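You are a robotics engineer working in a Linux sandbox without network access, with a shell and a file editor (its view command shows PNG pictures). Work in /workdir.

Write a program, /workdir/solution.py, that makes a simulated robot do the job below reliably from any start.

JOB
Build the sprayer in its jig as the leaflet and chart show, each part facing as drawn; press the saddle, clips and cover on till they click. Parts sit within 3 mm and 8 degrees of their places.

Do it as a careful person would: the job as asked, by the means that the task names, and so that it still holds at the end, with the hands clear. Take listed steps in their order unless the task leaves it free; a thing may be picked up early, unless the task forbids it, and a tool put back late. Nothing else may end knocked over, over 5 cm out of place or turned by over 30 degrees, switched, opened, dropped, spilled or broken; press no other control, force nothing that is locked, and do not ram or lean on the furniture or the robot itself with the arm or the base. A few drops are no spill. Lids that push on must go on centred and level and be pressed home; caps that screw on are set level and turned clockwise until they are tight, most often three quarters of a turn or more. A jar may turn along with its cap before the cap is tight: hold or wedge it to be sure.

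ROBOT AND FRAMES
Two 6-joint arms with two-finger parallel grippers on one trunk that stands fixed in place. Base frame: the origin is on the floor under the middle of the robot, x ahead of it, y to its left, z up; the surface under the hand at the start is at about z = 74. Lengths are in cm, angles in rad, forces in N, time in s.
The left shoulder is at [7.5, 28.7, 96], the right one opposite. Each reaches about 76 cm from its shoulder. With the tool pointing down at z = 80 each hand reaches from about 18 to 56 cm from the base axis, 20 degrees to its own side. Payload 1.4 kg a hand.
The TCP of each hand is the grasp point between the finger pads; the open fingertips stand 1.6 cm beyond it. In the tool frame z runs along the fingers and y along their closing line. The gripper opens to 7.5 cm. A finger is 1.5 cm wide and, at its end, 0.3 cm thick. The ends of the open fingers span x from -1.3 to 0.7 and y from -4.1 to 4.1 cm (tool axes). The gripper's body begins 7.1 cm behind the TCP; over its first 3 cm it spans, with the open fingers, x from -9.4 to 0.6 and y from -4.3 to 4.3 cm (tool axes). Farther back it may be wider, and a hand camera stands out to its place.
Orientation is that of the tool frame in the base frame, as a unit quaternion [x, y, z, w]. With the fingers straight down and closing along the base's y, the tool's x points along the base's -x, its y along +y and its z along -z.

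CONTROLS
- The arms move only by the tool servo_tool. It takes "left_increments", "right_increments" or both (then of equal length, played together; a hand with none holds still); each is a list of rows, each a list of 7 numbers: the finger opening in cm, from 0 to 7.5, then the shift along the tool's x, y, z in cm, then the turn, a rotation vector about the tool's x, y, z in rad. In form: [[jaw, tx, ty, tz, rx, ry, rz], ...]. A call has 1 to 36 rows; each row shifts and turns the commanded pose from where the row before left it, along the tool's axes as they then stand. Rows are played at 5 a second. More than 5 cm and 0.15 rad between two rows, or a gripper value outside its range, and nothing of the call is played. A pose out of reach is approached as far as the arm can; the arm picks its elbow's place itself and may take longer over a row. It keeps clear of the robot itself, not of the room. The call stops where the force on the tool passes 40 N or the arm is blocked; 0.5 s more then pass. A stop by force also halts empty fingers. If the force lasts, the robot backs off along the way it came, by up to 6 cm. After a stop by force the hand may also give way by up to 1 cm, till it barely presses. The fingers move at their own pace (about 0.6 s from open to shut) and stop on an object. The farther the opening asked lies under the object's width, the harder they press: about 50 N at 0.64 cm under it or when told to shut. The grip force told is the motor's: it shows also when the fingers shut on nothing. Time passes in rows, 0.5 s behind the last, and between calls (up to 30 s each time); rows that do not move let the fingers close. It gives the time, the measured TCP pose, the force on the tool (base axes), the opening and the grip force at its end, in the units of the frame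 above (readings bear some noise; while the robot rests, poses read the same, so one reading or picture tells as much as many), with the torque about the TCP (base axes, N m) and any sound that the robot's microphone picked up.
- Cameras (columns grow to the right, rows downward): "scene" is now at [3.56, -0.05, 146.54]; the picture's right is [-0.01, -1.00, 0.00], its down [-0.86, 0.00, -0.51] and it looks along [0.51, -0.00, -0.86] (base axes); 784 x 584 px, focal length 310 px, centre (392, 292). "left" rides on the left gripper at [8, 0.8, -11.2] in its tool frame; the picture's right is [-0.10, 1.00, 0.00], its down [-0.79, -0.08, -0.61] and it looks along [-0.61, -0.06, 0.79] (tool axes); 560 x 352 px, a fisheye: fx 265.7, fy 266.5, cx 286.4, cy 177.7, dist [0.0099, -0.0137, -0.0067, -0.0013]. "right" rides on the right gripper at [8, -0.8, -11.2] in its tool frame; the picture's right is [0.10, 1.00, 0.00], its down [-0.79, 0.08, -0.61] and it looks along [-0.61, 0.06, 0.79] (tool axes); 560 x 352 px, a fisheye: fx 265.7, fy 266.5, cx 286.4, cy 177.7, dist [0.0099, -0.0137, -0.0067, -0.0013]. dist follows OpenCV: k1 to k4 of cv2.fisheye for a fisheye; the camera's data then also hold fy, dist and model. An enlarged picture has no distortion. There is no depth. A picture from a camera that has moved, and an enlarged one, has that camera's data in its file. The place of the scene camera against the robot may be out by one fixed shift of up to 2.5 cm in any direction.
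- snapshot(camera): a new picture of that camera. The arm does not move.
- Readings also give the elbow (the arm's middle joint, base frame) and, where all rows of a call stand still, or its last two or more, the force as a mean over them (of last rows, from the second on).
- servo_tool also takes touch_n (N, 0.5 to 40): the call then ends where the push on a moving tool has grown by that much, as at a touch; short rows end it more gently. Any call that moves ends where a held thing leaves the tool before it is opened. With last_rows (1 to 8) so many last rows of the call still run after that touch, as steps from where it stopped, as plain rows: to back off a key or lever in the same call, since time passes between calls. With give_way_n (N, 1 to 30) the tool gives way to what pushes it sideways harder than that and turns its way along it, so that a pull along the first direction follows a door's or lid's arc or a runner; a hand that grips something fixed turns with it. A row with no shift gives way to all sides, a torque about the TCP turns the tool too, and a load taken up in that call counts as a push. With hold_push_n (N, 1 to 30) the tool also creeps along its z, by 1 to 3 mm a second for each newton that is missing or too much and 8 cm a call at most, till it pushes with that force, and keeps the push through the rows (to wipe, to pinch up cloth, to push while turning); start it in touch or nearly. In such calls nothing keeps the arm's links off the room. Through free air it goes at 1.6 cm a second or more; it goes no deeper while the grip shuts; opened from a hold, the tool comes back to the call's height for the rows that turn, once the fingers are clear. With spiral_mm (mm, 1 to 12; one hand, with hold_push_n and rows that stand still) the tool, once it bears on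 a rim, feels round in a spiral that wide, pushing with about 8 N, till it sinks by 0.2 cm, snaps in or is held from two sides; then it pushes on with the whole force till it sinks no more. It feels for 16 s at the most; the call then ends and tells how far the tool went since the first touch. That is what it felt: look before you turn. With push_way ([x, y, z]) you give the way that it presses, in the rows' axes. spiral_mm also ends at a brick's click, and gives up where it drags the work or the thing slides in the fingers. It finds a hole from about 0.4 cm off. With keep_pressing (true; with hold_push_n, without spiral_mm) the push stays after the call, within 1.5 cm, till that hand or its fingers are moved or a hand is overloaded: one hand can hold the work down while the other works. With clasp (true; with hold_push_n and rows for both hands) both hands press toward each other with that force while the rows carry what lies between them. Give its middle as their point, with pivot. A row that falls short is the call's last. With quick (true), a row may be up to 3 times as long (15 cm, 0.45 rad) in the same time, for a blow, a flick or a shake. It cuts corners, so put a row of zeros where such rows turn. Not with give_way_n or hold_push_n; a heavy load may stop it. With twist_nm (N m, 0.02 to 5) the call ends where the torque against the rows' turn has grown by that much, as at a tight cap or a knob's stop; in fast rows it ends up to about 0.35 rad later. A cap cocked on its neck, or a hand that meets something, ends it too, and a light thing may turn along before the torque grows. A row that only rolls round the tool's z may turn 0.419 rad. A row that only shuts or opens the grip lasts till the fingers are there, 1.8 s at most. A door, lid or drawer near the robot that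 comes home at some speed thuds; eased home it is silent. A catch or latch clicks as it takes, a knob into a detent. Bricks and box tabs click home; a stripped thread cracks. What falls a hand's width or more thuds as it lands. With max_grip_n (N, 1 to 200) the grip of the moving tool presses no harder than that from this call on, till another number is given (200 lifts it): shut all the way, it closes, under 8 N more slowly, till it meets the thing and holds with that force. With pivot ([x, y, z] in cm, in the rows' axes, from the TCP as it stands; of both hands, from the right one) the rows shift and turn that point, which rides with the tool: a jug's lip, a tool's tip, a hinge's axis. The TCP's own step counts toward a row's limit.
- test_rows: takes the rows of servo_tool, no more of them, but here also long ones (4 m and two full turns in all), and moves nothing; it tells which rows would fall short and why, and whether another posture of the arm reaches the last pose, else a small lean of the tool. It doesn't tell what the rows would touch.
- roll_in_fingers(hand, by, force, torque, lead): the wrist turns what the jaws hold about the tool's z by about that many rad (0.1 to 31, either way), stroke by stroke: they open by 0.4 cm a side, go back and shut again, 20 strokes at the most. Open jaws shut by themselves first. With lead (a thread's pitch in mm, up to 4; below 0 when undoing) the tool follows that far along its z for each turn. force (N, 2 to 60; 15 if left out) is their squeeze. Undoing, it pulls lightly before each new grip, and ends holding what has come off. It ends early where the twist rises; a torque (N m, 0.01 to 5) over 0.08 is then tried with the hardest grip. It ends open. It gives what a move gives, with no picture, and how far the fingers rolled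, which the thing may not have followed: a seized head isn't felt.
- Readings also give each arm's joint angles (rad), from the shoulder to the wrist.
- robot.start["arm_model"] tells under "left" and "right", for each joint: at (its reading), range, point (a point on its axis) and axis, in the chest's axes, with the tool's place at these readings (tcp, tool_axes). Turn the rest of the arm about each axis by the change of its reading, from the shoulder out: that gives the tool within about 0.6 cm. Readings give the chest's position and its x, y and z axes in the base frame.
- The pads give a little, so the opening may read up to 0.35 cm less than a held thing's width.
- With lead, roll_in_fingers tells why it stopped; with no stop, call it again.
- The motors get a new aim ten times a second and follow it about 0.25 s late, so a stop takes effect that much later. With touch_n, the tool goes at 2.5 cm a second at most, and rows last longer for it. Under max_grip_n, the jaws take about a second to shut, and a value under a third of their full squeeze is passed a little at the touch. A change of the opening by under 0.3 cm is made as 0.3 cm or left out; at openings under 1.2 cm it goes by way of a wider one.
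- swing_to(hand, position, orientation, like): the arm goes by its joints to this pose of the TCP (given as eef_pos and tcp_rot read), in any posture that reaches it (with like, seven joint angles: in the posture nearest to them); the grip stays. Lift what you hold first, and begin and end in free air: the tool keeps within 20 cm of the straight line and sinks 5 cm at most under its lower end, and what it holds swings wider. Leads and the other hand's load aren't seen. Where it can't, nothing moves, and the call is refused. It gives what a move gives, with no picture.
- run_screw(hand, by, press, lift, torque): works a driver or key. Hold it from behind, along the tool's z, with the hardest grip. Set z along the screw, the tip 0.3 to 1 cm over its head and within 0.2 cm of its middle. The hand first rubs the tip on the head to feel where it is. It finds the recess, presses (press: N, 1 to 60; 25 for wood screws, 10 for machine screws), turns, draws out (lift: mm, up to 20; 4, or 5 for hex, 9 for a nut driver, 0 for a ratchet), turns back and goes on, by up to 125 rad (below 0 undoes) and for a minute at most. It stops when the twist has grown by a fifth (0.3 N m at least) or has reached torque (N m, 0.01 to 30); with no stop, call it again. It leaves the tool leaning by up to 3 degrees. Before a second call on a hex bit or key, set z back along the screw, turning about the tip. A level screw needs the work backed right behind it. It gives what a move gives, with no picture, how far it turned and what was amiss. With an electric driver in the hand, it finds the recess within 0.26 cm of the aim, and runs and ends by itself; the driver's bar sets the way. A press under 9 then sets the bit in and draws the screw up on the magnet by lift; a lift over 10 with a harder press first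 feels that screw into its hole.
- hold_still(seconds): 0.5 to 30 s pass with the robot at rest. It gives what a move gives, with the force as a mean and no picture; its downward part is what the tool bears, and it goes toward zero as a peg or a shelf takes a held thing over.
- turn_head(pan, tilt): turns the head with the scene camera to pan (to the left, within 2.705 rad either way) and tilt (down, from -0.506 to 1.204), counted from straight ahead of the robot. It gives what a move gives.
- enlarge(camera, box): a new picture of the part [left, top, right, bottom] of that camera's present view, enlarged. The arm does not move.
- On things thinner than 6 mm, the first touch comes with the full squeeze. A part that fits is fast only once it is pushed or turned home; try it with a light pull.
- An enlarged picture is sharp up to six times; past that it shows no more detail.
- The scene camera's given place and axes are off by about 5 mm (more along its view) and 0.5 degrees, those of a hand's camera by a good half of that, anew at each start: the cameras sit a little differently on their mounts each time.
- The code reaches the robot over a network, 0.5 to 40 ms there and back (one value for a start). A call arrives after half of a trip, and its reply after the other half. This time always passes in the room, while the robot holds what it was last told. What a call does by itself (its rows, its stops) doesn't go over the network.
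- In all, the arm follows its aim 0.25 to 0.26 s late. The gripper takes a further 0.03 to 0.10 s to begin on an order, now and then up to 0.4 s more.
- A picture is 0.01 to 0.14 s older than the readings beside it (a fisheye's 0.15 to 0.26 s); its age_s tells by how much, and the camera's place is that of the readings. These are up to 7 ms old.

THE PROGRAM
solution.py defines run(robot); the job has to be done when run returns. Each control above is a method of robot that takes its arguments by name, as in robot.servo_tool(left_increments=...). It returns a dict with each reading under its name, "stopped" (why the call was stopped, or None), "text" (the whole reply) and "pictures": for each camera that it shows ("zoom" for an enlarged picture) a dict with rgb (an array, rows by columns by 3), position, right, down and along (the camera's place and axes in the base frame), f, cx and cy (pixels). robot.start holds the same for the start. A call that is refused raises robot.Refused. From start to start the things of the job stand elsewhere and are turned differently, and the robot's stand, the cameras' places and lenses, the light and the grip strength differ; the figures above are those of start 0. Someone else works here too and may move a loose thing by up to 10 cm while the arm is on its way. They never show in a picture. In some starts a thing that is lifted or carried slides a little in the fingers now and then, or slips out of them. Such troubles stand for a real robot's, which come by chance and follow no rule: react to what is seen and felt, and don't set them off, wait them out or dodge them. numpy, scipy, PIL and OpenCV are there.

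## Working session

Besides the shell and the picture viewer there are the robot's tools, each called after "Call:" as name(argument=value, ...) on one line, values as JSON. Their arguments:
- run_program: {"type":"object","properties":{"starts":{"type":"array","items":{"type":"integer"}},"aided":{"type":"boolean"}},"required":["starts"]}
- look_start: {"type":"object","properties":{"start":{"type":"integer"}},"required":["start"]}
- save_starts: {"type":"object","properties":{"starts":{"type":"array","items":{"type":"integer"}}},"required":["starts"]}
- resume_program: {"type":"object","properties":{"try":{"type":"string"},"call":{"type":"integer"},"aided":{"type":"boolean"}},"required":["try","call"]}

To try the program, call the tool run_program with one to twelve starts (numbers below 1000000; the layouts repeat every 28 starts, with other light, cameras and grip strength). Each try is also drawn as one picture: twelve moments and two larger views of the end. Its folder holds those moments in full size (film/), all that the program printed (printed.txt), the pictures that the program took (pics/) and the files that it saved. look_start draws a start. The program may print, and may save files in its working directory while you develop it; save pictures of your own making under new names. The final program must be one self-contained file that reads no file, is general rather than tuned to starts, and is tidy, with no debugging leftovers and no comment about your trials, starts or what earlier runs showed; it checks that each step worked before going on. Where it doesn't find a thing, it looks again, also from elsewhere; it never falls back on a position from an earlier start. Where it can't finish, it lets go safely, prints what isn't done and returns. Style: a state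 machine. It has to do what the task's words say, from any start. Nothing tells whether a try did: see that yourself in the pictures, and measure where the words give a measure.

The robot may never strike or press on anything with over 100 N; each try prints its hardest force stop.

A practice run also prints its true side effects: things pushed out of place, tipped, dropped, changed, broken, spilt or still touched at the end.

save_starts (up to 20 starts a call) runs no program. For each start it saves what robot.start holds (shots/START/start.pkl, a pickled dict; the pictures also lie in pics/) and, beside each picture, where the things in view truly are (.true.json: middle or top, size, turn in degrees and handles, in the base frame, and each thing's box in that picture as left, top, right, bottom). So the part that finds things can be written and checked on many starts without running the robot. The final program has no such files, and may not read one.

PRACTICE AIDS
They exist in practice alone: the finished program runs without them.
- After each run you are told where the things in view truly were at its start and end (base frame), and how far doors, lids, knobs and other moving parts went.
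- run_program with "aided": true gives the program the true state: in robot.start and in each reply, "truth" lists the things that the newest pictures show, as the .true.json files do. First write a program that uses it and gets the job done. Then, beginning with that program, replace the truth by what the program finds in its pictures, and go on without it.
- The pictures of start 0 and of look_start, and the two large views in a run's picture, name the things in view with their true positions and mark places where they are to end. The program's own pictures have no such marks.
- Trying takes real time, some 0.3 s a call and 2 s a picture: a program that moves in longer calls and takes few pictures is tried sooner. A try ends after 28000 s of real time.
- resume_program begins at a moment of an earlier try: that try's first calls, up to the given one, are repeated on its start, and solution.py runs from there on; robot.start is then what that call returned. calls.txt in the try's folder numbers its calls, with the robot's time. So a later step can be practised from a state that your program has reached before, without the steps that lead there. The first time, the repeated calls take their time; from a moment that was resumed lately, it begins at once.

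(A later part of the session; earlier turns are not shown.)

```bash
cd /workdir; sed -n 110,372p src/e_models.py; cat dev/notes.py; cat dev/mk.sh; cat dev/ed.py
```

```text
    pieces += cradle(0, SEATS['charging board'], (0.113, 2.04), -1.3, (6.41, 3.0), floor)
    for name in ('far cell clip', 'near cell clip'):
        pieces += ledges(0, SEATS[name], (0.956, 1.416), -0.25, floor, 0.15)
    return Solid(pieces + ledges(1, SEATS['motor saddle'], (1.416, 1.877), -0.36, deep, 0.05))


def cover_solid():
    pieces = []
    for radius, top, span in ((3.05, 2.53, (-11.1, 11.1)), (3.25, 2.75, (-0.24, 9.38))):
        dome = [(BARREL + radius * math.cos(a), 0.7 + (top - 0.7) * math.sin(a)) for a in np.linspace(0, np.pi, 17)]
        pieces.append(prism([(BARREL + radius, 0)] + dome + [(BARREL - radius, 0)], 1, *span, 'white'))
    edge = [(0, 0)] + [(0.26 * (1 - math.cos(a)), 1.68 + 0.26 * math.sin(a)) for a in np.linspace(0, np.pi / 2, 4)]
    pieces += loft([(handle_outline(-inset, 4.5), z) for inset, z in edge]
                   + [(window_outline(inset), z) for inset, z in edge[::-1]], 'white')
    return Solid(pieces + [rod(0.32, 2, 1.93, 1.944, 'any', at, sides=12) for at in HANDLE_POSTS])


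# The jig's blocks: the axis they face along, their inner face, the way outward, and their span.
BLOCKS = [(1, 9.426, 1, (-5.01, -1.5)), (1, 0.156, -1, (-5.01, -1.5)), (0, -9.293, -1, (3.03, 6.55)),
          (0, 9.348, 1, (5.04, 8.05)), (0, 9.237, 1, (-10.28, -8.05)), (0, 2.823, -1, (-10.28, -8.05))]
BLOCK_THICKNESS, BLOCK_HEIGHT = 1.25, 2.82


def jig_solid():
    pads = [((-8.84, -7.63), (1.02, 8.57), 1.0), ((4.83, 7.25), (8.05, 9.06), 0.38),
            ((4.83, 7.25), (0.51, 2.53), 0.28), ((4.83, 7.25), (-9.57, -8.56), 0.38)]
    return Solid([box((-11.25, 11.25), (-13.1, 13.1), (-PLATE, 0), 'grey', bevel=0.1)]
                 + [chamfered(axis, face, way, BLOCK_THICKNESS, span, 0, BLOCK_HEIGHT, 0.4, 'blue')
                    for axis, face, way, span in BLOCKS]
                 + [box(x, y, (0, height), 'blue') for x, y, height in pads])


def kitting_board(rails, slots):
    """A board with pairs of rails, as (axis, place, half gap, half length, height), and slots."""
    for axis, place, reach in slots:
        for way in (-1, 1):
            rails = rails + [(axis, np.add(place, way * reach * np.eye(2)[1 - axis]), 0.11, 0.25, 1.1)]
    pieces = [box((-5.5, 5.5), (-12.5, 12.5), (-0.8, 0), 'grey', bevel=0.08)]
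    for axis, place, gap, length, height in rails:
        for way in (-1, 1):
            spans = [sorted(place[axis] + way * np.array([gap, gap + 0.25])), about(place[1 - axis], length)]
            pieces.append(box(spans[axis], spans[1 - axis], (0, height), 'grey'))
    return Solid(pieces)


def arch(axis, outer, inner, half_height, paint):
    """A clip or saddle whose legs stand apart along the axis and thicken toward the feet."""
    bar, top = half_height - 0.25, inner + 0.25
    legs = [[(way * top, bar), (way * outer, -half_height), (way * (inner + 0.12), -half_height),
             (way * inner, 0.2 - half_height), (way * inner, bar)] for way in (-1, 1)]
    return ([prism(rectangle((-top, top), (bar, half_height)), 1 - axis, -0.595, 0.595, paint, 0.05)]
            + [prism(leg, 1 - axis, -0.595, 0.595, paint) for leg in legs])


def banded(radius, axis, levels, paints):
    return [rod(radius, axis, lo, hi, paint, bevel=0.06 * (lo == levels[0] or hi == levels[-1]))
            for lo, hi, paint in zip(levels, levels[1:], paints)]


Pad = namedtuple('Pad', 'axis span patches')


def pad(axis, half_width, *patches):
    """Two opposite faces that the fingers may hold, with their patches in the other two coordinates."""
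    return Pad(axis, (-half_width, half_width), patches)


class Kind:
    """What is known of a sort of part: its shape, where to hold it, its symmetry and how it can lie."""

    def __init__(self, pieces, paint, pads, entry, round_axis=None, twin_axis=None, snaps=False,
                 weight_at=(0, 0, 0), press_at=(), solid_pieces=0):
        self.solid = pieces if isinstance(pieces, Solid) else Solid(pieces)
        self.paint, self.pads, self.entry = PAINT[paint], pads, entry
        self.round_axis, self.snaps = round_axis, snaps
        self.weight_at = np.array(weight_at, float)
        self.press_at = press_at or [(0, 0, self.solid.hi[2])]
        self.reach = np.linalg.norm(self.solid.corners, axis=1).max()
        self.large, self.thin = bool(self.reach > 8), bool(min(self.solid.hi - self.solid.lo) < 0.55)
        self.flat_axis = np.argmin(self.solid.hi - self.solid.lo)
        self.body = Solid(pieces[:solid_pieces]) if solid_pieces else self.solid
        rolls = np.eye(3)[None] if round_axis is None else spin(round_axis, np.arange(24) * np.pi / 12)
        self.twins = pose(rolls if twin_axis is None else np.concatenate([rolls, rolls @ spin(twin_axis, np.pi)]))
        downs = []
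        for down in (-EZ,) if self.large else (-EZ, EZ, -EX, EX, -EY, EY):
            if not any((self.twins[:, :3, :3] @ down @ other > 0.99).any() for other in downs):
                downs.append(down)
        self.lies = [aligning(down, -EZ) for down in downs]

    def lying(self, rot, at=(0, 0, 0)):
        """The pose with this turn in which the part's lowest corner is as high as the point."""
        return pose(rot, at - EZ * (self.body.corners @ rot[2]).min())

    def on_its_face(self, T):
        """Whether this is a board that lies rather than stands."""
        return self.thin and abs(T[2, self.flat_axis]) > 0.7

    @functools.cache
    def ways_to_lie(self):
        """All poses on a level surface that look different, in steps of 15 degrees."""
        poses = []
        for lie, yaw in itertools.product(self.lies, np.arange(24) * np.pi / 12):
            T = self.lying(rz(yaw) @ lie)
            looks = (T @ self.twins)[:, :3, :3]
            if all((looks * other[:3, :3]).sum((1, 2)).max() < 2.99 for other in poses):
                poses.append(T)
        return poses

    def nearest_twin(self, T, other):
        """The pose that looks like T and is turned least from the other."""
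        twins = T @ self.twins
        T = twins[(twins[:, :3, :3] * other[:3, :3]).sum((1, 2)).argmax()]
        if self.round_axis is None:
            return T
        axis = self.round_axis
        return pose(aligning(other[:3, axis], T[:3, axis]) @ other[:3, :3], T[:3, 3])

    def apart(self, T, other):
        """Distance and angle between two poses of the part."""
        T = self.nearest_twin(T, other)
        return norm(T[:3, 3] - other[:3, 3]), norm(rotvec(T @ inv(other)))

    def levelled(self, T):
        """The nearest pose in which the part lies on a face, and the angle to it."""
        if self.round_axis is None:
            ups = np.vstack([T[:3, :3].T, -T[:3, :3].T])
        else:
            axis = T[:3, self.round_axis]
            ups = unit([axis, -axis, EZ - axis * axis[2]])
        up = ups[ups[:, 2].argmax()]
        return pose(aligning(up, EZ) @ T[:3, :3], T[:3, 3]), angle_between(up, EZ)


def square(u, v):
    return (-u, u), (-v, v)


def arch_pads(axis, outer, inner, half_height):
    top = inner + 0.25
    legs = [(sorted((way * inner, way * (top + outer) / 2)), (-half_height, half_height)) for way in (-1, 1)]
    return [pad(axis, outer, ((-0.6, 0.6), (-half_height, half_height - 0.2))),
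            pad(1 - axis, 0.6, ((-top, top), (half_height - 0.25, half_height)), *legs)]


def handle_pads(z):
    return [Pad(1, (0.19, 1.70), [((-6.3, 0.4), z)]), Pad(1, (5.70, 9.31), [((-6.3, 0.4), z)]),
            Pad(0, (-9.25, -7.23), [((2.6, 4.8), z)])]


PUMP = Kind([box((-1.29, 1.29), (-0.78, 1.75), (-1.3, 1.3), 'black', bevel=0.15),
             box((-1.29, 1.29), (-1.75, -0.78), (-1.3, 1.3), 'cream', bevel=0.15),
             rod(0.3, 1, -2.29, -1.75, 'cream', (0, -0.11), bevel=0.04, sides=16),
             box((-0.19, 0.19), (0.465, 1.465), (1.3, 1.305), 'white'),
             prism([(-0.64, 0.465), (0.64, 0.465), (0, -0.4)], 2, 1.3, 1.305, 'white')],
            'black', [pad(1, 1.75, square(1.15, 1.15)), pad(0, 1.3, square(1.6, 1.15)),
                      pad(2, 1.3, square(1.15, 1.6))], entry=1.11)
MOTOR = Kind(banded(1.35, 1, (-2.1, 1.46, 2.1), ('silver', 'red'))
             + [rod(0.35, 1, -2.77, -2.1, 'brass', bevel=0.04, sides=16)],
             'red', [pad(0, 1.35, square(2.0, 0)), pad(1, 2.1, square(1.2, 0.5), square(0.5, 1.2), square(0.9, 0.9))],
             entry=0.91, round_axis=1)
VALVE = Kind([box((-0.9, 0.9), (-1.1, 1.1), (-1.05, 1.05), 'green', bevel=0.13),
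              rod(0.35, 0, -2.42, -0.9, 'green', (0, -0.05), bevel=0.05, sides=16)],
             'green', [pad(1, 1.1, square(0.8, 0.95)), pad(0, 0.9, square(1.0, 0.95)), pad(2, 1.05, square(0.8, 1.0))],
             entry=0.71)
FILTER = Kind(banded(0.9, 1, (-1.6, -1.41, -1.11, 1.11, 1.41, 1.6), ('orange', 'white') * 2 + ('orange',)),
              'orange', [pad(0, 0.9, square(1.5, 0)), pad(1, 1.6, square(0.8, 0.3), square(0.3, 0.8), square(0.6, 0.6))],
              entry=0.45, round_axis=1, twin_axis=2)
JET = Kind([rod(0.8, 1, -0.8, 0.8, 'brass', bevel=0.11), prism(circle(0.79), 1, -0.805, 0.805, 'olive', sharp=False),
            Piece(ring(circle(0.42, sides=16), 1, -0.8), ring(circle(0.2, sides=16), 1, -1.1), 'black')],
           'brass', [pad(0, 0.8, square(0.75, 0)), Pad(1, (-1.1, 0.8), [square(0.2, 0.2)])], entry=0.36, round_axis=1)
LAMP = Kind([box((-1.7, 1.7), (-0.08, 0.08), (-1.6, 1.6), 'navy')]
            + [box(about(0.8 * math.cos(a), 0.18), (-0.28, -0.08), about(1.09 * math.sin(a), 0.18), 'cream', bevel=0.02)
               for a in np.arange(6) * np.pi / 3],
            'navy', [pad(1, 0.08, square(1.7, 1.6)), pad(0, 1.7, square(0, 1.6))], entry=1.5, twin_axis=1, solid_pieces=1)
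SWITCH = Kind([box((-0.31, 0.31), (-1.4, 1.4), (-1.02, 1.02), 'black', bevel=0.06),
               box((-0.21, 0.21), (-0.3, 0.3), (1.02, 1.28), 'red', bevel=0.05)],
              'black', [pad(0, 0.31, square(1.35, 1.0)), pad(1, 1.4, square(0.25, 1.0))], entry=0.71, twin_axis=2)
CELL = Kind(banded(0.9, 0, (-3.25, 2.0, 3.13, 3.25), ('purple', 'red', 'purple'))
            + [prism(circle(0.78, sides=12), 0, -3.255, 3.255, 'any', sharp=False)],
            'purple', [pad(1, 0.9, square(3.1, 0)), pad(0, 3.25, square(0.8, 0.3), square(0.3, 0.8), square(0.6, 0.6))],
            entry=0.3, round_axis=0)
CHARGER = Kind([box((-0.08, 0.08), (-2, 2), (-1.3, 1.3), 'red'),
                box((-0.39, -0.08), (-0.45, 0.45), (0.02, 0.77), 'silver', bevel=0.03),
                box((-0.22, -0.08), (0.81, 1.2), (0.28, 0.74), 'black')],
               'red', [pad(0, 0.08, square(2.0, 1.3)), pad(1, 2.0, square(0, 1.3))], entry=1.25)
CONTROL = Kind([box((-3.5, 3.5), (-0.08, 0.08), (-1.3, 1.3), 'green'),
                box((0.61, 1.81), (0.08, 0.3), (-0.16, 0.86), 'black', bevel=0.02),
                box((-1.36, -0.67), (0.08, 0.34), (-0.12, 0.52), 'silver', bevel=0.03),
                box((-2.38, -1.88), (0.08, 0.355), (-0.15, 0.49), 'cream', bevel=0.02)],
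               'green', [pad(1, 0.08, square(3.5, 1.3)), pad(0, 3.5, square(0, 1.3))], entry=1.25)
CLIP = Kind(arch(1, 1.36, 0.945, 0.84, 'teal'), 'teal', arch_pads(1, 1.36, 0.945, 0.84),
            entry=0.4, twin_axis=2, snaps=True, weight_at=(0, 0, 0.2))
SADDLE = Kind(arch(0, 1.81, 1.4, 1.01, 'yellow'), 'yellow', arch_pads(0, 1.81, 1.4, 1.01),
              entry=0.41, twin_axis=2, snaps=True, weight_at=(0, 0, 0.3))
ARCHES = CLIP, SADDLE
JET_DIP = pose(rx(6.5 * DEG), (0, -0.04, -0.04))
SHELL = Kind(shell_solid(), 'grey', handle_pads((-1.6, 0)), entry=2.1, weight_at=(3.0, 1.7, -1.0))
COVER = Kind(cover_solid(), 'white', handle_pads((0, 1.68)), entry=1.17, snaps=True, weight_at=(3.0, 1.7, 1.3),
             press_at=[(2.0, 1.0, 1.94), (BARREL, -6.0, 2.53), (BARREL, 6.0, 2.75), (-8.2, 4.0, 1.94)])

LEAFLET = [('lower shell', SHELL), ('water pump', PUMP), ('pump motor', MOTOR), ('inlet valve', VALVE),
           ('inline filter', FILTER), ('brass jet', JET), ('lamp board', LAMP), ('trigger switch', SWITCH),
           ('battery cell', CELL), ('charging board', CHARGER), ('control board', CONTROL),
           ('far cell clip', CLIP), ('near cell clip', CLIP), ('motor saddle', SADDLE), ('vented cover', COVER)]

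TABLE = Solid([box((-100, 200), (-200, 200), (TABLE_Z - 4, TABLE_Z), 'table', sharp=False)])
JIG = jig_solid()
KITTING_BOARDS = {
    1: kitting_board([(0, (2.6, 8.05), 1.12, 1.45, 0.5), (0, (2.6, -8.5), 0.82, 1.1, 0.4),
                      (0, (-2.6, -3.0), 0.75, 0.56, 0.4)], [(1, (-2.6, 2.5), 1.45)]),
    -1: kitting_board([(1, (0, 9.8), 0.82, 2.3, 0.4), (0, (2.6, -8.5), 0.38, 1.0, 0.8)],
                      [(1, (0, 4.6), 3.2), (0, (2.6, -1.5), 1.7)])}
SLOTS = {LAMP: (1, (-2.6, 2.5, 1.6)), CONTROL: (-1, (0, 4.6, 1.3)), CHARGER: (-1, (2.6, -1.5, 1.3))}

# ---------------------------------------------------------------- shape of a hand, in the tool's frame

# Cross sections of a finger: z, back and front edge in x, inner and outer face from the jaw line.
FINGER = np.array([(1.58, -0.58, 0.56, 0.0, 0.23), (-1.2, -3.1, 0.58, 0.03, 0.68), (-3.6, -5.35, 0.6, 0.12, 1.62),
                   (-4.5, -6.5, 0.6, 0.15, 2.0), (-5.3, -9.4, 0.6, 0.2, 2.3), (-7.1, -9.4, 0.6, 0.2, 2.5)])


def finger_at(z, column):
    return np.interp(z, FINGER[::-1, 0], FINGER[::-1, column])


def hand_solid(gap):
    pieces = []
    for way in (-1, 1):
        rings = [[(x, way * (gap / 2 + y), z) for x, y in rectangle((back, front), (inner, outer))]
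                 for z, back, front, inner, outer in FINGER]
        pieces += [Piece(a, b, 'hand', bevel=0.06, sharp=a[0][2] > -2) for a, b in zip(rings, rings[1:])]
    return Solid(pieces + [box((-9.4, 0.7), (-4.6, 4.6), (-10, -6.7), 'hand', sharp=False)])


def camera_mount(side):
    right, along = unit([-0.098 * side, 0.995, 0]), unit([-0.609, -0.06 * side, 0.791])
    return pose(np.stack([right, np.cross(along, right), along], 1), (8, 0.8 * side, -11.18))


def finger_points():
    """Points over the front part of one finger: x, y from the jaw line, z, and y as a share of its thickness."""
    points = []
    for z in np.r_[np.arange(1.6, 0, -0.15), np.arange(0, -4.6, -0.35)]:
        back, front, outer = finger_at(z, 1) - 0.03, finger_at(z, 2) + 0.04, finger_at(z, 4) + 0.04
        across = np.linspace(back, front, 2 + int((front - back) / (0.15 if z > 1.5 else 0.45 if z > -1 else 0.9)))
        points += [(x, outer, z, 1) for x in across]
        points += [(x, share * outer, z, share) for x in (across if z > 1.5 else (back, front))
                   for share in ((0, 0.25, 0.5, 0.75) if z > 1.5 else (0, 0.35, 0.7) if z > 0 else (0, 0.5))]
    return np.array(points)


def body_points(side):
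    """Points round the gripper's body, the wrist and the camera."""
    palm = [(x, y, z) for x in np.linspace(-9.4, 0.6, 5) for y in np.linspace(-4.5, 4.5, 5) for z in (-7.0, -9.5)
            if z > -8 or abs(y) > 4 or x in (-9.4, 0.6)]
    heels = [(x, y, z) for x, z in ((-9.4, -5.3), (-7.5, -4.8)) for y in np.linspace(-3.5, 3.5, 5)]
    wrist = [(x, y, z) for z, radius in ((-13, 3.2), (-18, 5.0), (-23, 5.0)) for x, y in circle(radius, (-4.4, 0), 6)]
    cube = apply(camera_mount(side), list(itertools.product((-1.4, 1.4), (-1.4, 1.4), (-2.9, 0))))
    return np.vstack([palm, heels, wrist, cube, [(x, 0.4 * side, -12.5) for x in (2, 5)]])


FINGER_POINTS = finger_points()
BODY_POINTS = {side: body_points(side) for side in (1, -1)}


# ---- development notes (not part of the final program)
import os as _os, io as _io, json as _js, glob as _gl
cv2.setNumThreads(1)
_OPT = _js.load(open('/workdir/dev/opt.json'))
_T0 = _tm.time()
def _fmt(a):
    if isinstance(a, np.ndarray): return '[' + ' '.join(('%.2f' if abs(a).max() > .09 else '%.3f') % x for x in a.ravel()) + ']'
    return '%.2f' % a if isinstance(a, float) else str(a)
def note(*a):
    with open('log.txt', 'a') as f: print('   ', *map(_fmt, a), file=f)
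def _named():
    return {id(v): k for k, v in globals().items() if isinstance(v, (Kind, Solid, type))}
class _P(_pk.Pickler):
    def persistent_id(s, o):
        return 'robot' if isinstance(o, Recorder) else s.names.get(id(o))
class _U(_pk.Unpickler):
    def persistent_load(s, k): return s.robot if k == 'robot' else globals()[k]
def checkpoint(job, state):
    import zlib
    r = job.robot
    with open('log.txt', 'a') as f:
        print('%d t=%.0f real=%.0f %s %s' % (r.n, r.t, _tm.time() - _T0, state.__name__, job.part.name if job.part else ''), file=f)
    _os.makedirs('states', exist_ok=True)
    b = _io.BytesIO(); p = _P(b); p.names = _named()
    p.names.update({id(k.solid): n + '.solid' for n, k in globals().items() if isinstance(k, Kind)})
    p.dump((job, state.__name__, {h: {k: v for k, v in q.items()} for h, q in r.start['pictures'].items() if h != 'scene'} if 0 else None))
    name = 'states/%05d.pkl' % r.n
    if not _os.path.exists(name): open(name, 'wb').write(zlib.compress(b.getvalue(), 1))
    stop = _OPT.get('stop')
    if stop and state.__name__ == 'choose' and any(p.built and p.name == stop for p in job.bench.parts): raise SystemExit
    if _os.path.exists('/workdir/dev/halt'): raise SystemExit
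def load_state(path, robot):
    import zlib
    u = _U(_io.BytesIO(zlib.decompress(open(path, 'rb').read()))); u.robot = robot
    u.persistent_load = lambda k: robot if k == 'robot' else eval(k, globals())
    return u.load()
def resumed(robot):
    try:
        if robot.start['t'] == 0:
            job = Job(robot); job.run(job.set_up)
        else:
            run, n = _OPT['resume']; robot.n = n
            job, state, _ = load_state('/workdir/runs/%s/states/%05d.pkl' % (run, n), robot)
            _arm = globals()['Arm']; globals()['Arm'] = lambda *a: None
            fresh = Job(robot); globals()['Arm'] = _arm
            for o, new in [(job, fresh), (job.bench, Bench())] + [(p, Part(p.name, p.kind)) for p in job.bench.parts]:
                for k, v in vars(new).items(): vars(o).setdefault(k, v)
            exec(_OPT.get('patch', ''), dict(globals(), job=job))
            if _OPT.get('x'): exec(open('/workdir/dev/' + _OPT['x']).read(), dict(globals(), job=job))
            job.run(getattr(job, _OPT.get('state') or state))
    except SystemExit:
        print('halted')
    print('calls', robot.n, 'sim', robot.t, 'real', round(_tm.time() - _T0))
    return True
def _draw(view, things):
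    im = np.clip((view.raw * np.float32(view.gain) / 255) ** .8 * 255, 0, 255).astype(np.uint8)
    for s, T, col in things:
        for p in visible_edges(s, T, view, step=3, most=4000).pixels:
            u, v = np.round(p).astype(int)
            if 0 <= u < im.shape[1] and 0 <= v < im.shape[0]: im[v, u] = col
    return im
def _save(name, im):
    _os.makedirs('ov', exist_ok=True); cv2.imwrite('ov/%s.jpg' % name, im[..., ::-1], [1, 92])
def note_fit(job, what, view, part, A, B, score, solid=None, count=None, quiet=0):
    solid = solid or part.solid
    if B is None: note(what, 'NONE'); _save('%05d_%s' % (job.robot.n, what), _draw(view, [])); return
    if part is not None and not part.kind.large: B = part.kind.nearest_twin(B, A)
    H = job.arm.T; d = twist_between(A, B, H[:3, 3] if solid.radius > 8 else A[:3, 3])
    if what == 'held': d = np.r_[d[:3] @ H[:3, :3], d[3:] @ H[:3, :3]]
    if not quiet: note(job.robot.n, what, score, d[:3], (d[3:] / DEG).round(1), '' if count is None else 'n%d' % count, 's%.1f%%' % (100 * _SIZE[0]))
    with open('fits.pkl', 'ab') as f: _pk.dump((job.robot.n, what, job.part.name, A, B, score, view.T, view.f, view.centre, H, job.arm.gap, job.arm.side, _SIZE[0], job.arm.joints, job.arm.bias), f)
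    _save('%05d_%s' % (job.robot.n, what), _draw(view, [(solid, B, (255, 0, 255)), (*view.others[-1], (0, 255, 255))]))
def note_bench(job, view):
    b = job.bench
    note('survey: jig', b.jig[:2, 3], 'boards', list(b.boards), 'missing', [p.name for p in b.parts if p.T is None])
    view.others = []
    _save('%05d_survey' % job.robot.n, cv2.resize(_draw(view, [(s, T, (255, 0, 255)) for s, T in b.things()]), None, fx=.6, fy=.6, interpolation=cv2.INTER_AREA))
def _desc(side, T):
    q, s = inverse(side, T)
    return '%s t%.0f az%.0f r%.0f sl%.1f' % (_fmt(T[:3, 3]), angle_between(T[:3, 2], -EZ) / DEG, math.atan2(T[1, 2], T[0, 2]) / DEG, abs(math.asin(T[2, 1])) / DEG, s)
def note_move(job, source):
    m = job.move
    if m is None: return note('NO PLAN')
    note('LR'[m.side < 0], 'w%.1f c%.1f' % (m.width, m.cost), _desc(m.side, source @ m.grip), '->', _desc(m.side, m.target @ m.grip), m.stop + ' ROUGH' * m.rough)
def note_stop(job):
    import sys
    note('STOPPED', repr(sys.exc_info()[1])[:200], 'gap', job.arm.gap, job.arm.force)
    if not isinstance(sys.exc_info()[1], Stopped):
        import traceback; note('TRACE', traceback.format_exc()[-700:])
def _truth(job, name):
    xs = [x for k, x in job.robot.truth.items() if k[0] in name]
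    return xs
def note_truth(job, final=False):
    p = job.part; sh = _truth(job, 'lower shell')
    if not sh: return
    sh = sh[0]; S = pose(rz((sh['yaw'] + 90) * DEG), sh['centre']) @ pose(at=-SHELL.solid.middle - (.1, .07, -.1))
    want = np.array(SEATS.get(p.name, (0, 0, 0))) + p.solid.middle
    if p is job.bench.shell: return note('TRUTH shell', sh['centre'], sh['yaw'], sh['tilt'])
    xs = [(apply(inv(S), x['centre']) - want, x) for x in _truth(job, p.name)]
    if xs:
        d, x = min(xs, key=lambda a: norm(a[0]))
        note('FINAL' if final else 'TRUTH', p.name, d, 'yaw %.0f tilt %d' % (x['yaw'] - sh['yaw'], x['tilt']))
_KNOWN = ('t:', 'left', 'right', 'chest', 'head', 'stops so far', 'pictures')
def note_reply(reply):
    extra = [l for l in reply['text'].split('\n') if not l.startswith(_KNOWN)]
    if extra or reply['stopped']: note('REPLY', reply['t'], reply['stopped'], [k for k in reply if not k.startswith(_KNOWN + ('truth', 'stopped', 'text')) and k != 't'], extra)
_SIZE = [0]
def note_size(x): _SIZE[0] = x
def true_of(job, name):
    return ' '.join('%s y%.0f t%d' % (x['centre'], x['yaw'], x['tilt']) for x in job.robot.last.get('truth') or [] if name in x['name'])
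#!/bin/bash
# dev build; usage: mk.sh '{"stop":...}'
cd /workdir
echo "${1:-{\}}" > dev/opt.json
rm -f dev/halt
( echo "import os; os.environ['OMP_NUM_THREADS']=os.environ['OPENBLAS_NUM_THREADS']='1'"; cat src/[a-z]_*.py dev/rec.py dev/notes.py ) > solution.py
python3 -c "import ast;ast.parse(open('solution.py').read())" && python3 -m pyflakes solution.py 2>/dev/null | head
def sub(f,a,b,n=1):
    f='/workdir/'+(f if '/' in f else 'src/'+[x for x in __import__('os').listdir('/workdir/src') if x.startswith(f+'_')][0])
    s=open(f).read(); assert s.count(a)>=1,(f,a); assert n==0 or s.count(a)==1,('many',f,a); open(f,'w').write(s.replace(a,b))
def between(f,a,b,new):
    f='/workdir/'+(f if '/' in f else 'src/'+[x for x in __import__('os').listdir('/workdir/src') if x.startswith(f+'_')][0])
    s=open(f).read(); i=s.index(a); j=s.index(b,i) if b else len(s); open(f,'w').write(s[:i]+new+s[j:])
```

```bash
cd /workdir; cat dev/lib.py; cat dev/rec.py; cat src/a_math.py | head -40; ls runs | tail -30 | tr '\n' ' '; df -h /workdir | tail -1
```

```text
import glob as _g
for _f in sorted(_g.glob(__import__('os').environ.get('SRC','/workdir/src')+'/[a-z]_*.py')):
    exec(compile(open(_f).read(),_f,'exec'))
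from util import load,save,sheet,runpics
import json,pickle,time
np.set_printoptions(precision=3,suppress=True,linewidth=170)
def draw(view,things,k=1,col=(255,0,0),img=None,gain=1):
    im=cv2.resize(np.clip(view.raw*np.float32(view.gain)*gain,0,255).astype(np.uint8),None,fx=k,fy=k,interpolation=cv2.INTER_CUBIC) if img is None else img
    for s,T in things:
        e=visible_edges(s,T,view,step=2.5/k,most=9000)
        for p in e.pixels:
            u,v=np.round((p+.5)*k-.5).astype(int)
            if 0<=u<im.shape[1] and 0<=v<im.shape[0]: im[v,u]=col
    return im
def bundle(build,par,free,obs,reaches=(.3,.2,.12,.08,.05,.04),psig=.3,verbose=True,others=None):
    """obs: list of [view,T,info,Tmean]; refines poses and model parameters"""
    p0=dict(par);free=list(free);m=len(free)
    for reach in reaches:
        S=build(par);dE=np.stack([(build({**par,k:par[k]+1e-3}).edges-S.edges)/1e-3 for k in free]) if m else np.zeros((0,)+S.edges.shape)
        sets=[]
        for o in obs:
            v,T=o[0],o[1];e=visible_edges(S,T,v,step=3,most=2500)
            if len(e.pixels)<5: sets.append(None);continue
            piv=apply(T,S.middle);J=edge_jacobian(v,e,piv)
            d=dE[:,e.index,0]*(1-e.along[:,None])+dE[:,e.index,1]*e.along[:,None]
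            Jp=np.einsum('knj,nj->nk',d@T[:3,:3].T,J[:,:3])
            px=max(3,reach*v.scale(e.points.mean(0)))
            sets.append((e,np.c_[J,Jp],px,piv,*edge_evidence(v,e,px)))
        n=6*len(obs)+m;x=np.zeros(n)
        for share in (.6,.5,.42,.35,.3,.27,.27):
            H=np.eye(n)*1e-6;g=np.zeros(n);sc=[]
            H[n-m:,n-m:]+=np.eye(m)/psig**2;g[n-m:]-=np.array([par[k]-p0[k] for k in free])/psig**2
            for i,s in enumerate(sets):
                if s is None: sc.append(0);continue
                e,J,px,piv,pl,st=s;ix=np.r_[6*i:6*i+6,n-m:n];sg=max(.8,share*px)
                su,of,tot=matched(pl,st,J@x[ix],sg);w=e.weights*su/(4*sg*sg)
                H[np.ix_(ix,ix)]+=J.T@(w[:,None]*J);g[ix]+=J.T@(w*of)
                H[6*i:6*i+6,6*i:6*i+6]+=obs[i][2];g[6*i:6*i+6]-=obs[i][2]@twist_between(obs[i][3],obs[i][1],piv)
                sc.append(e.weights@np.minimum(1,1.6*matched(pl,st,J@x[ix],1.3)[2])/e.weights.sum())
            x=np.linalg.solve(H,g)
        for i,s in enumerate(sets):
            if s: obs[i][1]=moved(obs[i][1],x[6*i:6*i+6],s[3])
        for k,dx in zip(free,x[n-m:]): par[k]+=dx
    sd=np.sqrt(np.diag(np.linalg.inv(H)))[n-m:]
    if verbose:
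        print('scores',np.round(sc,2));print(', '.join('%s=%.3f%s'%(k,par[k],'' if s<.02 else '(%.2f)'%s) for k,s in zip(free,sd)))
    return par
def autogain(rgb):
    c=cv2.blur(rgb,(5,5))[::4,::4].reshape(-1,3).astype(np.float32)/255
    u,v=chroma(c);m=(v-u>.4)&(v-u<1.0)&(np.abs(u+v)<.3)
    if m.sum()<50: return np.ones(3)
    return np.ones(3)*np.clip(.3/np.median(c[m].mean(1)),.6,1.5)
def V(f):
    return View.of(load(f))
def calls(run):
    """recorded calls of a run; pictures get their file name"""
    import os
    d=f'/workdir/runs/{run}';L=[];f=open(d+'/calls.pkl','rb')
    while True:
        try:L.append(pickle.load(f))
        except EOFError:break
    fs=sorted((f for f in _g.glob(d+'/pics/*.png') if '/000_' not in f),key=lambda f:int(f.split('/')[-1].split('_')[0]))
    if L[0][2]['t']>0: fs=fs[len(fs)-sum(len(r.get('pictures',{})) for _,_,r,_ in L[1:]):]
    fs=iter(fs)
    for n,(name,k,r,tag) in enumerate(L):
        for c,p in r.get('pictures',{}).items(): p['file']=next(fs,None) if n else f'{d}/pics/000_{c}.png'
    return L
def pic(p):
    from PIL import Image
    return dict(p,rgb=np.array(Image.open(p['file']).convert('RGB')))
def Q(r,h): return np.array(r[h+'_joint angles'])[[0,1,3,4,5,6]]
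def mosaic_view(run,k=0):
    L=calls(runname(run));truth={}
    for n,a,r,t in [c for c in L[1:] if c[0]=='enlarge' and c[1]['camera']=='scene'][8*k:8*k+8]:
        for x in r.get('truth') or []: truth[x['name'],tuple(x['centre'])]=x
    return scene_of(run,k),list(truth.values())
import glob
def runname(a): return glob.glob('/workdir/runs/%s*'%a)[0].split('/')[-1]
def fits(run):
    f=open('/workdir/runs/%s/fits.pkl'%runname(run),'rb');L=[]
    while True:
        try:L.append(pickle.load(f))
        except EOFError:return L
class Recorder: pass
_tm=time;_pk=pickle
exec(open('/workdir/dev/notes.py').read())
def note(*a): print('   ',*map(_fmt,a))
def state(run,n):
    fs=sorted(_g.glob('/workdir/runs/%s/states/*.pkl'%runname(run)))
    return load_state([f for f in fs if int(f[-9:-4])<=n][-1],None)[0]
def offs(run): return int(open('/workdir/runs/%s/log.txt'%runname(run)).read().split()[0])
_C={}
def view_of(run,n,what=None):
    """the view of a logged fit, and its record"""
    run=runname(run)
    if run not in _C:_C[run]=calls(run),fits(run)
    L,F=_C[run];f=[f for f in F if f[0]==n and what in(None,f[1])][0]
    v=View.of(pic(L[n-offs(run)][2]['pictures']['zoom']));v.T=f[6];v.others=[(TABLE,pose()),(hand_solid(max(f[10],0)),f[9])]
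    return v,f
def scene_of(run,k=0):
    L=calls(runname(run));tiles=[r['pictures']['zoom'] for n,a,r,t in L[1:] if n=='enlarge' and a['camera']=='scene'][8*k:8*k+8];tiles=[pic(t) for t in tiles]
    v=View.of(dict(tiles[0],rgb=np.vstack([np.hstack([t['rgb'] for t in tiles[:4]]),np.hstack([t['rgb'] for t in tiles[4:8]])])))
    v.T=View.of(pic([r['pictures']['scene'] for n,a,r,t in L[1:] if n=='snapshot'][k])).T
    return v
class Replay:
    """a robot that gives the recorded replies in their order"""
    class Refused(Exception): pass
    def __init__(s,run):
        s.L=calls(runname(run));s.n=0;s.start=s._r(0);s.t=0;s.truth={}
    def _r(s,n):
        r=dict(s.L[n][2]);r['pictures']={c:pic(p) for c,p in r.get('pictures',{}).items()};return r
    def __getattr__(s,name):
        def g(**k):
            s.n+=1;assert s.L[s.n][0]==name,(s.n,name,s.L[s.n][0]);return s._r(s.n)
        return g
desc=_desc


# ---- development recorder (not part of the final program)
import pickle as _pk, time as _tm
np.set_printoptions(precision=3, suppress=True, linewidth=170)
class Recorder:
    def __init__(s, robot):
        s._r = robot; s.start = robot.start; s.Refused = robot.Refused; s.n = 0; s.t = robot.start['t']
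        s.truth = {}; s.tag = None; s._f = open('calls.pkl', 'wb'); s._put('start', {}, robot.start); s.last = robot.start; s.tag = None
    def _put(s, name, k, r):
        r = dict(r)
        if 'pictures' in r: r['pictures'] = {c: {a: b for a, b in p.items() if a != 'rgb'} for c, p in r['pictures'].items()}
        _pk.dump((name, k, r, getattr(s, 'tag', None)), s._f); s._f.flush()
    def __getattr__(s, name):
        f = getattr(s._r, name)
        def g(**k):
            try: r = f(**k)
            except s.Refused as e:
                s._put(name, k, {'refused': str(e)}); raise
            new = {}
            for x in r.get('truth') or []: new[x['name'], sum(q[0] == x['name'] for q in new)] = x
            s.truth.update(new)
            s.n += 1; s._put(name, k, r); s.t = r.get('t', s.t); s.last = r if 't' in r else s.last
            return r
        return g
"""Builds the mist sprayer in its jig with two arms.

The parts, the jig and the grippers are described by small solid models. Every pose is
measured by fitting these models to the edges in the cameras' pictures. A state machine
takes the leaflet's steps in order: find, plan, pick, (turn over), seat, press, check.
Lengths are in cm, angles in rad, forces in N.
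"""
import functools
import itertools
import math
import re
from collections import Counter, namedtuple

import cv2
import numpy as np
from scipy.linalg import block_diag
from scipy.spatial.transform import Rotation

# ---------------------------------------------------------------- rigid motions

EX, EY, EZ = np.eye(3)
DEG = math.pi / 180


def pose(rot=np.eye(3), at=(0, 0, 0)):
    """A 4 x 4 rigid motion, or a stack of them."""
    rot, at = np.asarray(rot), np.asarray(at)
    T = np.zeros(np.broadcast_shapes(rot.shape[:-2], at.shape[:-1]) + (4, 4))
    T[..., :3, :3], T[..., :3, 3], T[..., 3, 3] = rot, at, 1
    return T


def inv(T):
    back = np.swapaxes(T[..., :3, :3], -1, -2)
    return pose(back, -(back @ T[..., :3, 3:])[..., 0])


def apply(T, points):
    """Points moved by a pose; a stack of poses gives a stack of point sets."""
    points = np.asarray(points)
034_start62 034_start70 034_start72 035_start20 035_start21 035_start22 035_start23 035_start24 035_start25 035_start26 035_start27 036_start100 036_start48 036_start51 036_start53 036_start55 036_start98 037_start51 038_start51 039_start63 039_start64 039_start65 039_start66 039_start67 039_start69 039_start71 039_start73 039_start76 039_start81 040_start65 /dev/vda        252G   17G   65G  21% /
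```

```bash
cd /workdir; cat src/c_fit.py
```

```text
# ---------------------------------------------------------------- pictures and model fitting

# Colour of each paint as (log red/green, log blue/green) once grey is balanced, and its tolerance.
HUES = {'red': (1.05, -0.04, 0.28), 'orange': (0.47, -1.0, 0.24), 'brass': (0.16, -0.8, 0.33),
        'yellow': (0.2, -1.1, 0.2), 'green': (-0.6, -0.47, 0.28), 'teal': (-1.0, 0.03, 0.28),
        'blue': (-0.46, 0.52, 0.24), 'navy': (-0.17, 0.5, 0.2), 'purple': (0.25, 0.59, 0.24),
        'table': (-0.24, 0.29, 0.26), 'olive': (-0.12, -0.48, 0.65)}

# Range of brightness of the paints that have no colour.
SHADES = {'black': (-1, 0.38), 'hand': (-1, 0.46), 'grey': (0.1, 9), 'silver': (0.05, 9), 'cream': (0.2, 9),
          'white': (0.23, 9)}


def chroma(colours):
    c = np.log(np.maximum(colours, 0) + 0.025)
    return c[..., 0] - c[..., 1], c[..., 2] - c[..., 1]


def likeness(colours, paint):
    """How well balanced colours, scaled to a table brightness of 0.3, fit a paint (0 to 1)."""
    name = PAINTS[paint]
    u, v = chroma(colours)
    strength = np.hypot(u, v)
    if name in HUES:
        u0, v0, tolerance = HUES[name]
        off = np.arctan2(u * v0 - v * u0, u * u0 + v * v0)
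        share = strength / math.hypot(u0, v0)
        return np.exp(-0.5 * (off / tolerance) ** 2) * np.clip((share - 0.2) / 0.25, 0, 1)
    if name == 'any':
        return np.ones(u.shape, np.float32)
    light = colours.mean(-1)
    plain = np.exp(-0.5 * (strength / {'silver': 0.45, 'cream': 0.28}.get(name, 0.21)) ** 2)
    low, high = SHADES[name]
    return plain * np.clip(np.minimum(light - low, high - light) / 0.13, 0, 1)


def balance(raw):
    """The gain that makes the grey things among these colours grey, and the table 0.3 bright."""
    colours = raw.reshape(-1, 3) / np.float32(255)
    u, v = chroma(colours)
    light = colours.mean(1)
    plain = (np.hypot(u, v) < 0.2) & (light > 0.3) & (light < 0.9)
    table = (v - u > 0.35) & (v - u < 0.95) & (np.abs(u + v) < 0.25)
    tint, levels = np.ones(3), [(0.0, 0.03)]
    if plain.mean() > 0.04:
        tint = np.median(light[plain, None] / colours[plain], 0)
        levels.append((math.log(0.55 / np.median(light[plain])), 0.3 * plain.mean()))
    if table.mean() > 0.04:
        levels.append((math.log(0.3 / np.median(light[table])), table.mean()))
    values, weights = zip(*levels)
    return tint * math.exp(np.average(values, weights=weights))


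class View:
    """An undistorted picture, its camera's pose and the gain that balances its colours."""

    def __init__(self, raw, T, f, centre, gain=1.0):
        self.raw, self.T, self.f, self.centre, self.gain = raw, T, f, centre, gain
        self.size = np.array(raw.shape[1::-1])
        self.blurred = {}
        self.others = []

    @classmethod
    def of(cls, picture):
        u, _, v = np.linalg.svd(np.stack([picture[k] for k in ('right', 'down', 'along')], 1))
        return cls(picture['rgb'], pose(u @ v, picture['position']), picture['f'],
                   np.array([picture['cx'], picture['cy']]) - 0.5, balance(picture['rgb'][::6, ::6]))

    def cut(self, low, side, shrink=1.0):
        """The box of these sides, from this pixel on, as a view of its own."""
        side = np.ceil(np.broadcast_to(side, 2)).astype(int)
        size = np.round(side * shrink).astype(int)
        patch = cv2.getRectSubPix(self.raw, tuple(side.tolist()), tuple((low + (side - 1) / 2).tolist()))
        view = View(cv2.resize(patch, tuple(size.tolist()), interpolation=cv2.INTER_AREA), self.T,
                    self.f * size[0] / side[0], (self.centre - low + 0.5) * size / side - 0.5, self.gain)
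        view.others = self.others
        return view

    def around(self, point, radius, pixels=None):
        """What lies within a radius of a point, shrunk to so many pixels a side."""
        half = math.ceil(radius * self.scale(point))
        return self.cut(np.round(self.project(point)) - half, 2 * half, pixels / (2 * half) if pixels else 1.0)

    def whole(self, scale):
        """The whole view, shrunk to so many pixels for a cm of the table."""
        return self.cut(np.zeros(2), self.size, min(1.0, scale / self.scale(self.on_level(self.size / 2, TABLE_Z))))

    def smooth(self, sigma):
        if sigma not in self.blurred:
            colours = self.raw.astype(np.float32) * (np.float32(self.gain) / 255)
            self.blurred[sigma] = cv2.GaussianBlur(colours, (0, 0), sigma)
        return self.blurred[sigma]

    def pixels(self):
        return np.stack(np.meshgrid(np.arange(self.size[0]), np.arange(self.size[1])), -1)

    def project(self, points):
        c = apply(inv(self.T), points)
        return self.centre + self.f * c[..., :2] / np.maximum(c[..., 2:], 1e-3)

    def rays(self, pixels):
        d = (np.asarray(pixels, float) - self.centre) / self.f
        return unit(np.concatenate([d, np.ones(d.shape[:-1] + (1,))], -1)) @ self.T[:3, :3].T

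    def on_level(self, pixels, z):
        rays, eye = self.rays(pixels), self.T[:3, 3]
        return eye + rays * ((z - eye[2]) / rays[..., 2:])

    def scale(self, point):
        """Pixels per cm at a point."""
        return self.f / max(1.0, (point - self.T[:3, 3]) @ self.T[:3, 2])

    def shows(self, pixels, margin=3):
        return ((pixels > margin) & (pixels < self.size - 1 - margin)).all(-1)

    def colours(self, pixels, sigma=0.6):
        flat = pixels.reshape(len(pixels), -1, 2).astype(np.float32)
        out = cv2.remap(self.smooth(sigma), flat[..., 0], flat[..., 1], cv2.INTER_LINEAR,
                        borderMode=cv2.BORDER_REPLICATE)
        return out.reshape(pixels.shape[:-1] + (3,))


Edges = namedtuple('Edges', 'points pixels normals paints contrast weights index along')


def visible_edges(solid, T, view, step=5.0, most=900):
    """Points on the solid's edges that the view should show, with what lies on both sides."""
    eye = view.T[:3, 3]
    ends, normals = apply(T, solid.edges), solid.edge_normals @ T[:3, :3].T
    facing = (normals * (eye - ends.mean(1))[:, None]).sum(2) > 0
    outline = facing[:, 0] ^ facing[:, 1]
    ahead = ((ends - eye) @ view.T[:3, 2] > 1.5).all(1)
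    flat = view.project(ends)
    inside = ((flat.max(1) > 0) & (flat.min(1) < view.size)).all(1)
    crease = facing.all(1) & ~solid.edge_smooth & (solid.edge_bevel < 0.12)
    index = np.flatnonzero((outline | crease) & ahead & inside & solid.edge_sharp)
    length = np.minimum(np.linalg.norm(flat[index, 1] - flat[index, 0], axis=1), 900)
    step = max(step, length.sum() / (3 * most))
    counts = np.diff(np.floor(np.r_[0, np.cumsum(length / step)]).astype(int))
    first = np.repeat(np.cumsum(counts) - counts, counts)
    along = (np.arange(counts.sum()) - first + 0.5) / np.repeat(counts, counts)
    index = np.repeat(index, counts)
    run = ends[index, 1] - ends[index, 0]
    sharp = ends[index, 0] + along[:, None] * run
    pixels = view.project(sharp)
    tangent = unit(view.project(sharp + 0.01 * unit(run)) - pixels)
    across = np.c_[tangent[:, 1], -tangent[:, 0]]
    pair = normals[index]
    outward = unit(np.cross(run, sharp - eye))
    outward *= np.where((outward * pair.sum(1)).sum(1) < 0, -1, 1)[:, None]
    outward = np.where(outline[index, None], outward, unit(pair.sum(1)))
    core = pair.sum(1) / np.maximum(1 + (pair[:, 0] * pair[:, 1]).sum(1), 0.3)[:, None]
    points = sharp + solid.edge_bevel[index, None] * (outward - core)
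    rounded = solid.edge_bevel[index] / np.linalg.norm(run, axis=1)
    keep = view.shows(pixels) & ((np.minimum(along, 1 - along) > rounded) | (rounded > 0.15))
    rows = np.flatnonzero(keep)
    n = len(rows)
    probes = np.vstack([pixels[rows] + s * across[rows] for s in (0, -1.3, 1.3)])
    depth, paint, normal = cast([(solid, T)] + view.others, eye, view.rays(probes))
    depth, paint, normal = depth.reshape(3, n), paint.reshape(3, n), normal.reshape(3, n, 3)
    distance = np.linalg.norm(sharp[rows] - eye, axis=1)
    differs = (paint[1] != paint[2]) | ((normal[1] * normal[2]).sum(1) < 0.85) | (
        np.abs(depth[1] - depth[2]) > 0.7)
    hand = (paint[1:] == PAINT['hand']) & (depth[1:] < distance) & (solid.paints[0] != PAINT['hand'])
    seen = (depth[0] > distance - 0.04) & differs & ~hand.any(0)
    height = eye[2] + depth[1:] * view.rays(pixels[rows])[:, 2]
    contrast = normal[2, :, 2] - normal[1, :, 2] + np.clip(0.5 * (height[1] - height[0]), -0.6, 0.6)
    contrast = np.where(paint[1] == paint[2], contrast, 0)
    weights = np.where(paint[1] == paint[2], np.clip(np.abs(contrast), 0.15, 0.8), 1.0)
    chosen = np.flatnonzero(seen)
    if len(chosen) > most:
        chosen = chosen[np.linspace(0, len(chosen) - 1, most).astype(int)]
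    rows = rows[chosen]
    return Edges(points[rows], view.project(points[rows]), across[rows], paint[1:, chosen].T,
                 contrast[chosen], weights[chosen], index[rows], along[rows])


def edge_evidence(view, edges, reach):
    """Offsets across each edge point at which the picture has a fitting edge, and their strength."""
    stride = max(1.0, reach / 14)
    offsets = np.arange(-reach - 2 * stride, reach + 2.1 * stride, stride)
    tangent = np.c_[-edges.normals[:, 1], edges.normals[:, 0]]
    line = edges.pixels[:, None] + offsets[:, None] * edges.normals[:, None]
    sigma = 0.6 * round(stride)
    colours = sum(view.colours(line + s * tangent[:, None], sigma) for s in (-1.5, 0, 1.5)) / 3
    change = colours[:, 2:] - colours[:, :-2]
    slope = np.linalg.norm(change, axis=2)
    left, mid, right = slope[:, :-2], slope[:, 1:-1], slope[:, 2:]
    peak = (mid >= left) & (mid > right)
    places = offsets[2:-2] + stride * peak * 0.5 * (left - right) / np.minimum(left - 2 * mid + right, -1e-6)
    floor = 0.025 + 0.09 * colours[:, 2:-2].mean(2)
    strength = peak * mid ** 2 / (mid ** 2 + floor ** 2)
    sides = colours[:, :-4], colours[:, 4:]
    for side in (0, 1):
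        for paint in set(edges.paints[:, side]) - {PAINT['any']}:
            rows = np.flatnonzero(edges.paints[:, side] == paint)
            strength[rows] *= 0.1 + 0.9 * likeness(sides[side][rows], paint)
            if PAINTS[paint] in HUES or PAINTS[paint] == 'black':
                rows = rows[edges.paints[rows, 1 - side] == PAINT['any']]
                strength[rows] *= 1 - 0.7 * likeness(sides[1 - side][rows], paint)
    brighter = np.sign(change[:, 1:-1].sum(2))
    wrong = brighter * edges.contrast[:, None] < -0.25
    return places, np.where(wrong, 0.25, 1) * strength * view.shows(line[:, 2:-2], 1)


def edge_jacobian(view, edges, pivot):
    """Pixels that each edge point moves across its edge for a twist about the pivot."""
    c = apply(inv(view.T), edges.points)
    n = edges.normals
    pull = np.c_[n, -(n * c[:, :2]).sum(1) / c[:, 2]] * (view.f / c[:, 2:]) @ view.T[:3, :3].T
    return np.c_[pull, np.cross(edges.points - pivot, pull)]


def matched(places, strength, expected, sigma):
    """Soft choice among each point's candidates: the weight of the match and its offset."""
    share = strength * np.exp(-0.5 * ((places - expected[:, None]) / sigma) ** 2)
    total = share.sum(1)
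    return total / (total + 0.12), (share * places).sum(1) / (total + 1e-9), total


def best_shift(view, edges, reach):
    """The shift of the picture, within reach pixels, that lays most edge points on edges."""
    stride = max(1, round(reach / 22))
    rows = np.linspace(0, len(edges.pixels) - 1, min(350, len(edges.pixels))).astype(int)
    part = Edges(*(a[rows] for a in edges))
    grid = np.arange(-reach, reach + 0.1, stride)
    shifts = np.stack(np.meshgrid(grid, grid), -1).reshape(-1, 2)
    gap = 0.8 * stride + 0.8
    score = np.zeros(len(shifts))
    for paints in {tuple(p) for p in part.paints}:
        k = np.flatnonzero((part.paints == paints).all(1))
        at = part.pixels[k, None] + shifts
        a, b = (view.colours(at + s * part.normals[k, None], 0.6 * stride) for s in (-gap, gap))
        slope = ((a - b) ** 2).sum(2)
        fit = slope / (slope + (0.04 + 0.07 * (a + b).mean(2)) ** 2)
        fit *= (0.1 + 0.9 * likeness(a, paints[0])) * (0.1 + 0.9 * likeness(b, paints[1]))
        fit *= np.where(np.sign((b - a).sum(2)) * part.contrast[k, None] < -0.25, 0.25, 1)
        score += part.weights[k] @ np.where(view.shows(at, 0), fit, 0.15)
    score *= 1 - 0.15 * (shifts ** 2).sum(1) / reach ** 2
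    return shifts[score.argmax()]


Fit = namedtuple('Fit', 'T info score count')
SIZE_DOUBT = 0.018


def fit_pose(solid, T, views, info, reach=0.4, pivot=None, search=0.0, mean=None, most=900):
    """The solid's pose that best fits the views.

    info is the information matrix, about the pivot, of the expected pose (mean, else T).
    reach and search are how far, in cm, edges are looked for and the whole is shifted first.
    The solid may look a little larger or smaller than it is, so its size tells its distance only roughly.
    """
    mean = T if mean is None else mean
    pivot = apply(T, solid.middle) if pivot is None else pivot
    if search:
        view = views[0]
        edges = visible_edges(solid, T, view, most=most)
        if len(edges.pixels) > 8:
            scale = view.scale(edges.points.mean(0))
            shift = best_shift(view, edges, search * scale) / scale
            T = shifted(T, view.T[:3, :2] @ shift)
    size = 0.0
    for span in (reach, reach / 2, reach / 4, 0):
        sets = []
        for view in views:
            edges = visible_edges(solid, T, view, most=most)
            if len(edges.pixels):
                scale = view.scale(edges.points.mean(0))
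                pixels, close = max(3.0, span * scale, 0.06 * scale), max(1.3, 0.027 * scale)
                J, sight_line = edge_jacobian(view, edges, pivot), edges.points.mean(0) - view.T[:3, 3]
                swell = J[:, :3] @ sight_line * SIZE_DOUBT / solid.radius
                sets.append((edges.weights, np.c_[J, swell], pixels, close, *edge_evidence(view, edges, pixels)))
        if not sets:
            return Fit(T, info, 0.0, 0)
        prior = block_diag(info, 1)
        off, change = np.r_[twist_between(mean, T, pivot), 0], np.r_[np.zeros(6), size]
        for share in (0.6, 0.5, 0.42, 0.35, 0.3, 0.27, 0.27):
            total, pull, hit, count = prior.copy(), -prior @ off, 0.0, 0.0
            for weights, J, pixels, close, places, strength in sets:
                sigma = max(0.8, share * pixels)
                sure, offset, _ = matched(places, strength, J @ change, sigma)
                w = weights * sure / (4 * sigma ** 2) * min(1, 200 / len(J))
                total += J.T @ (w[:, None] * J)
                pull += J.T @ (w * offset)
                hit += weights @ np.minimum(1, 1.6 * matched(places, strength, J @ change, close)[2])
                count += weights.sum()
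            change = np.linalg.solve(total, pull)
        T, size, score = moved(T, change[:6], pivot), change[6], hit / count
    note_size(size * SIZE_DOUBT / solid.radius)  #dev
    return Fit(T, np.linalg.inv(np.linalg.inv(total)[:6, :6]), score, count)
```

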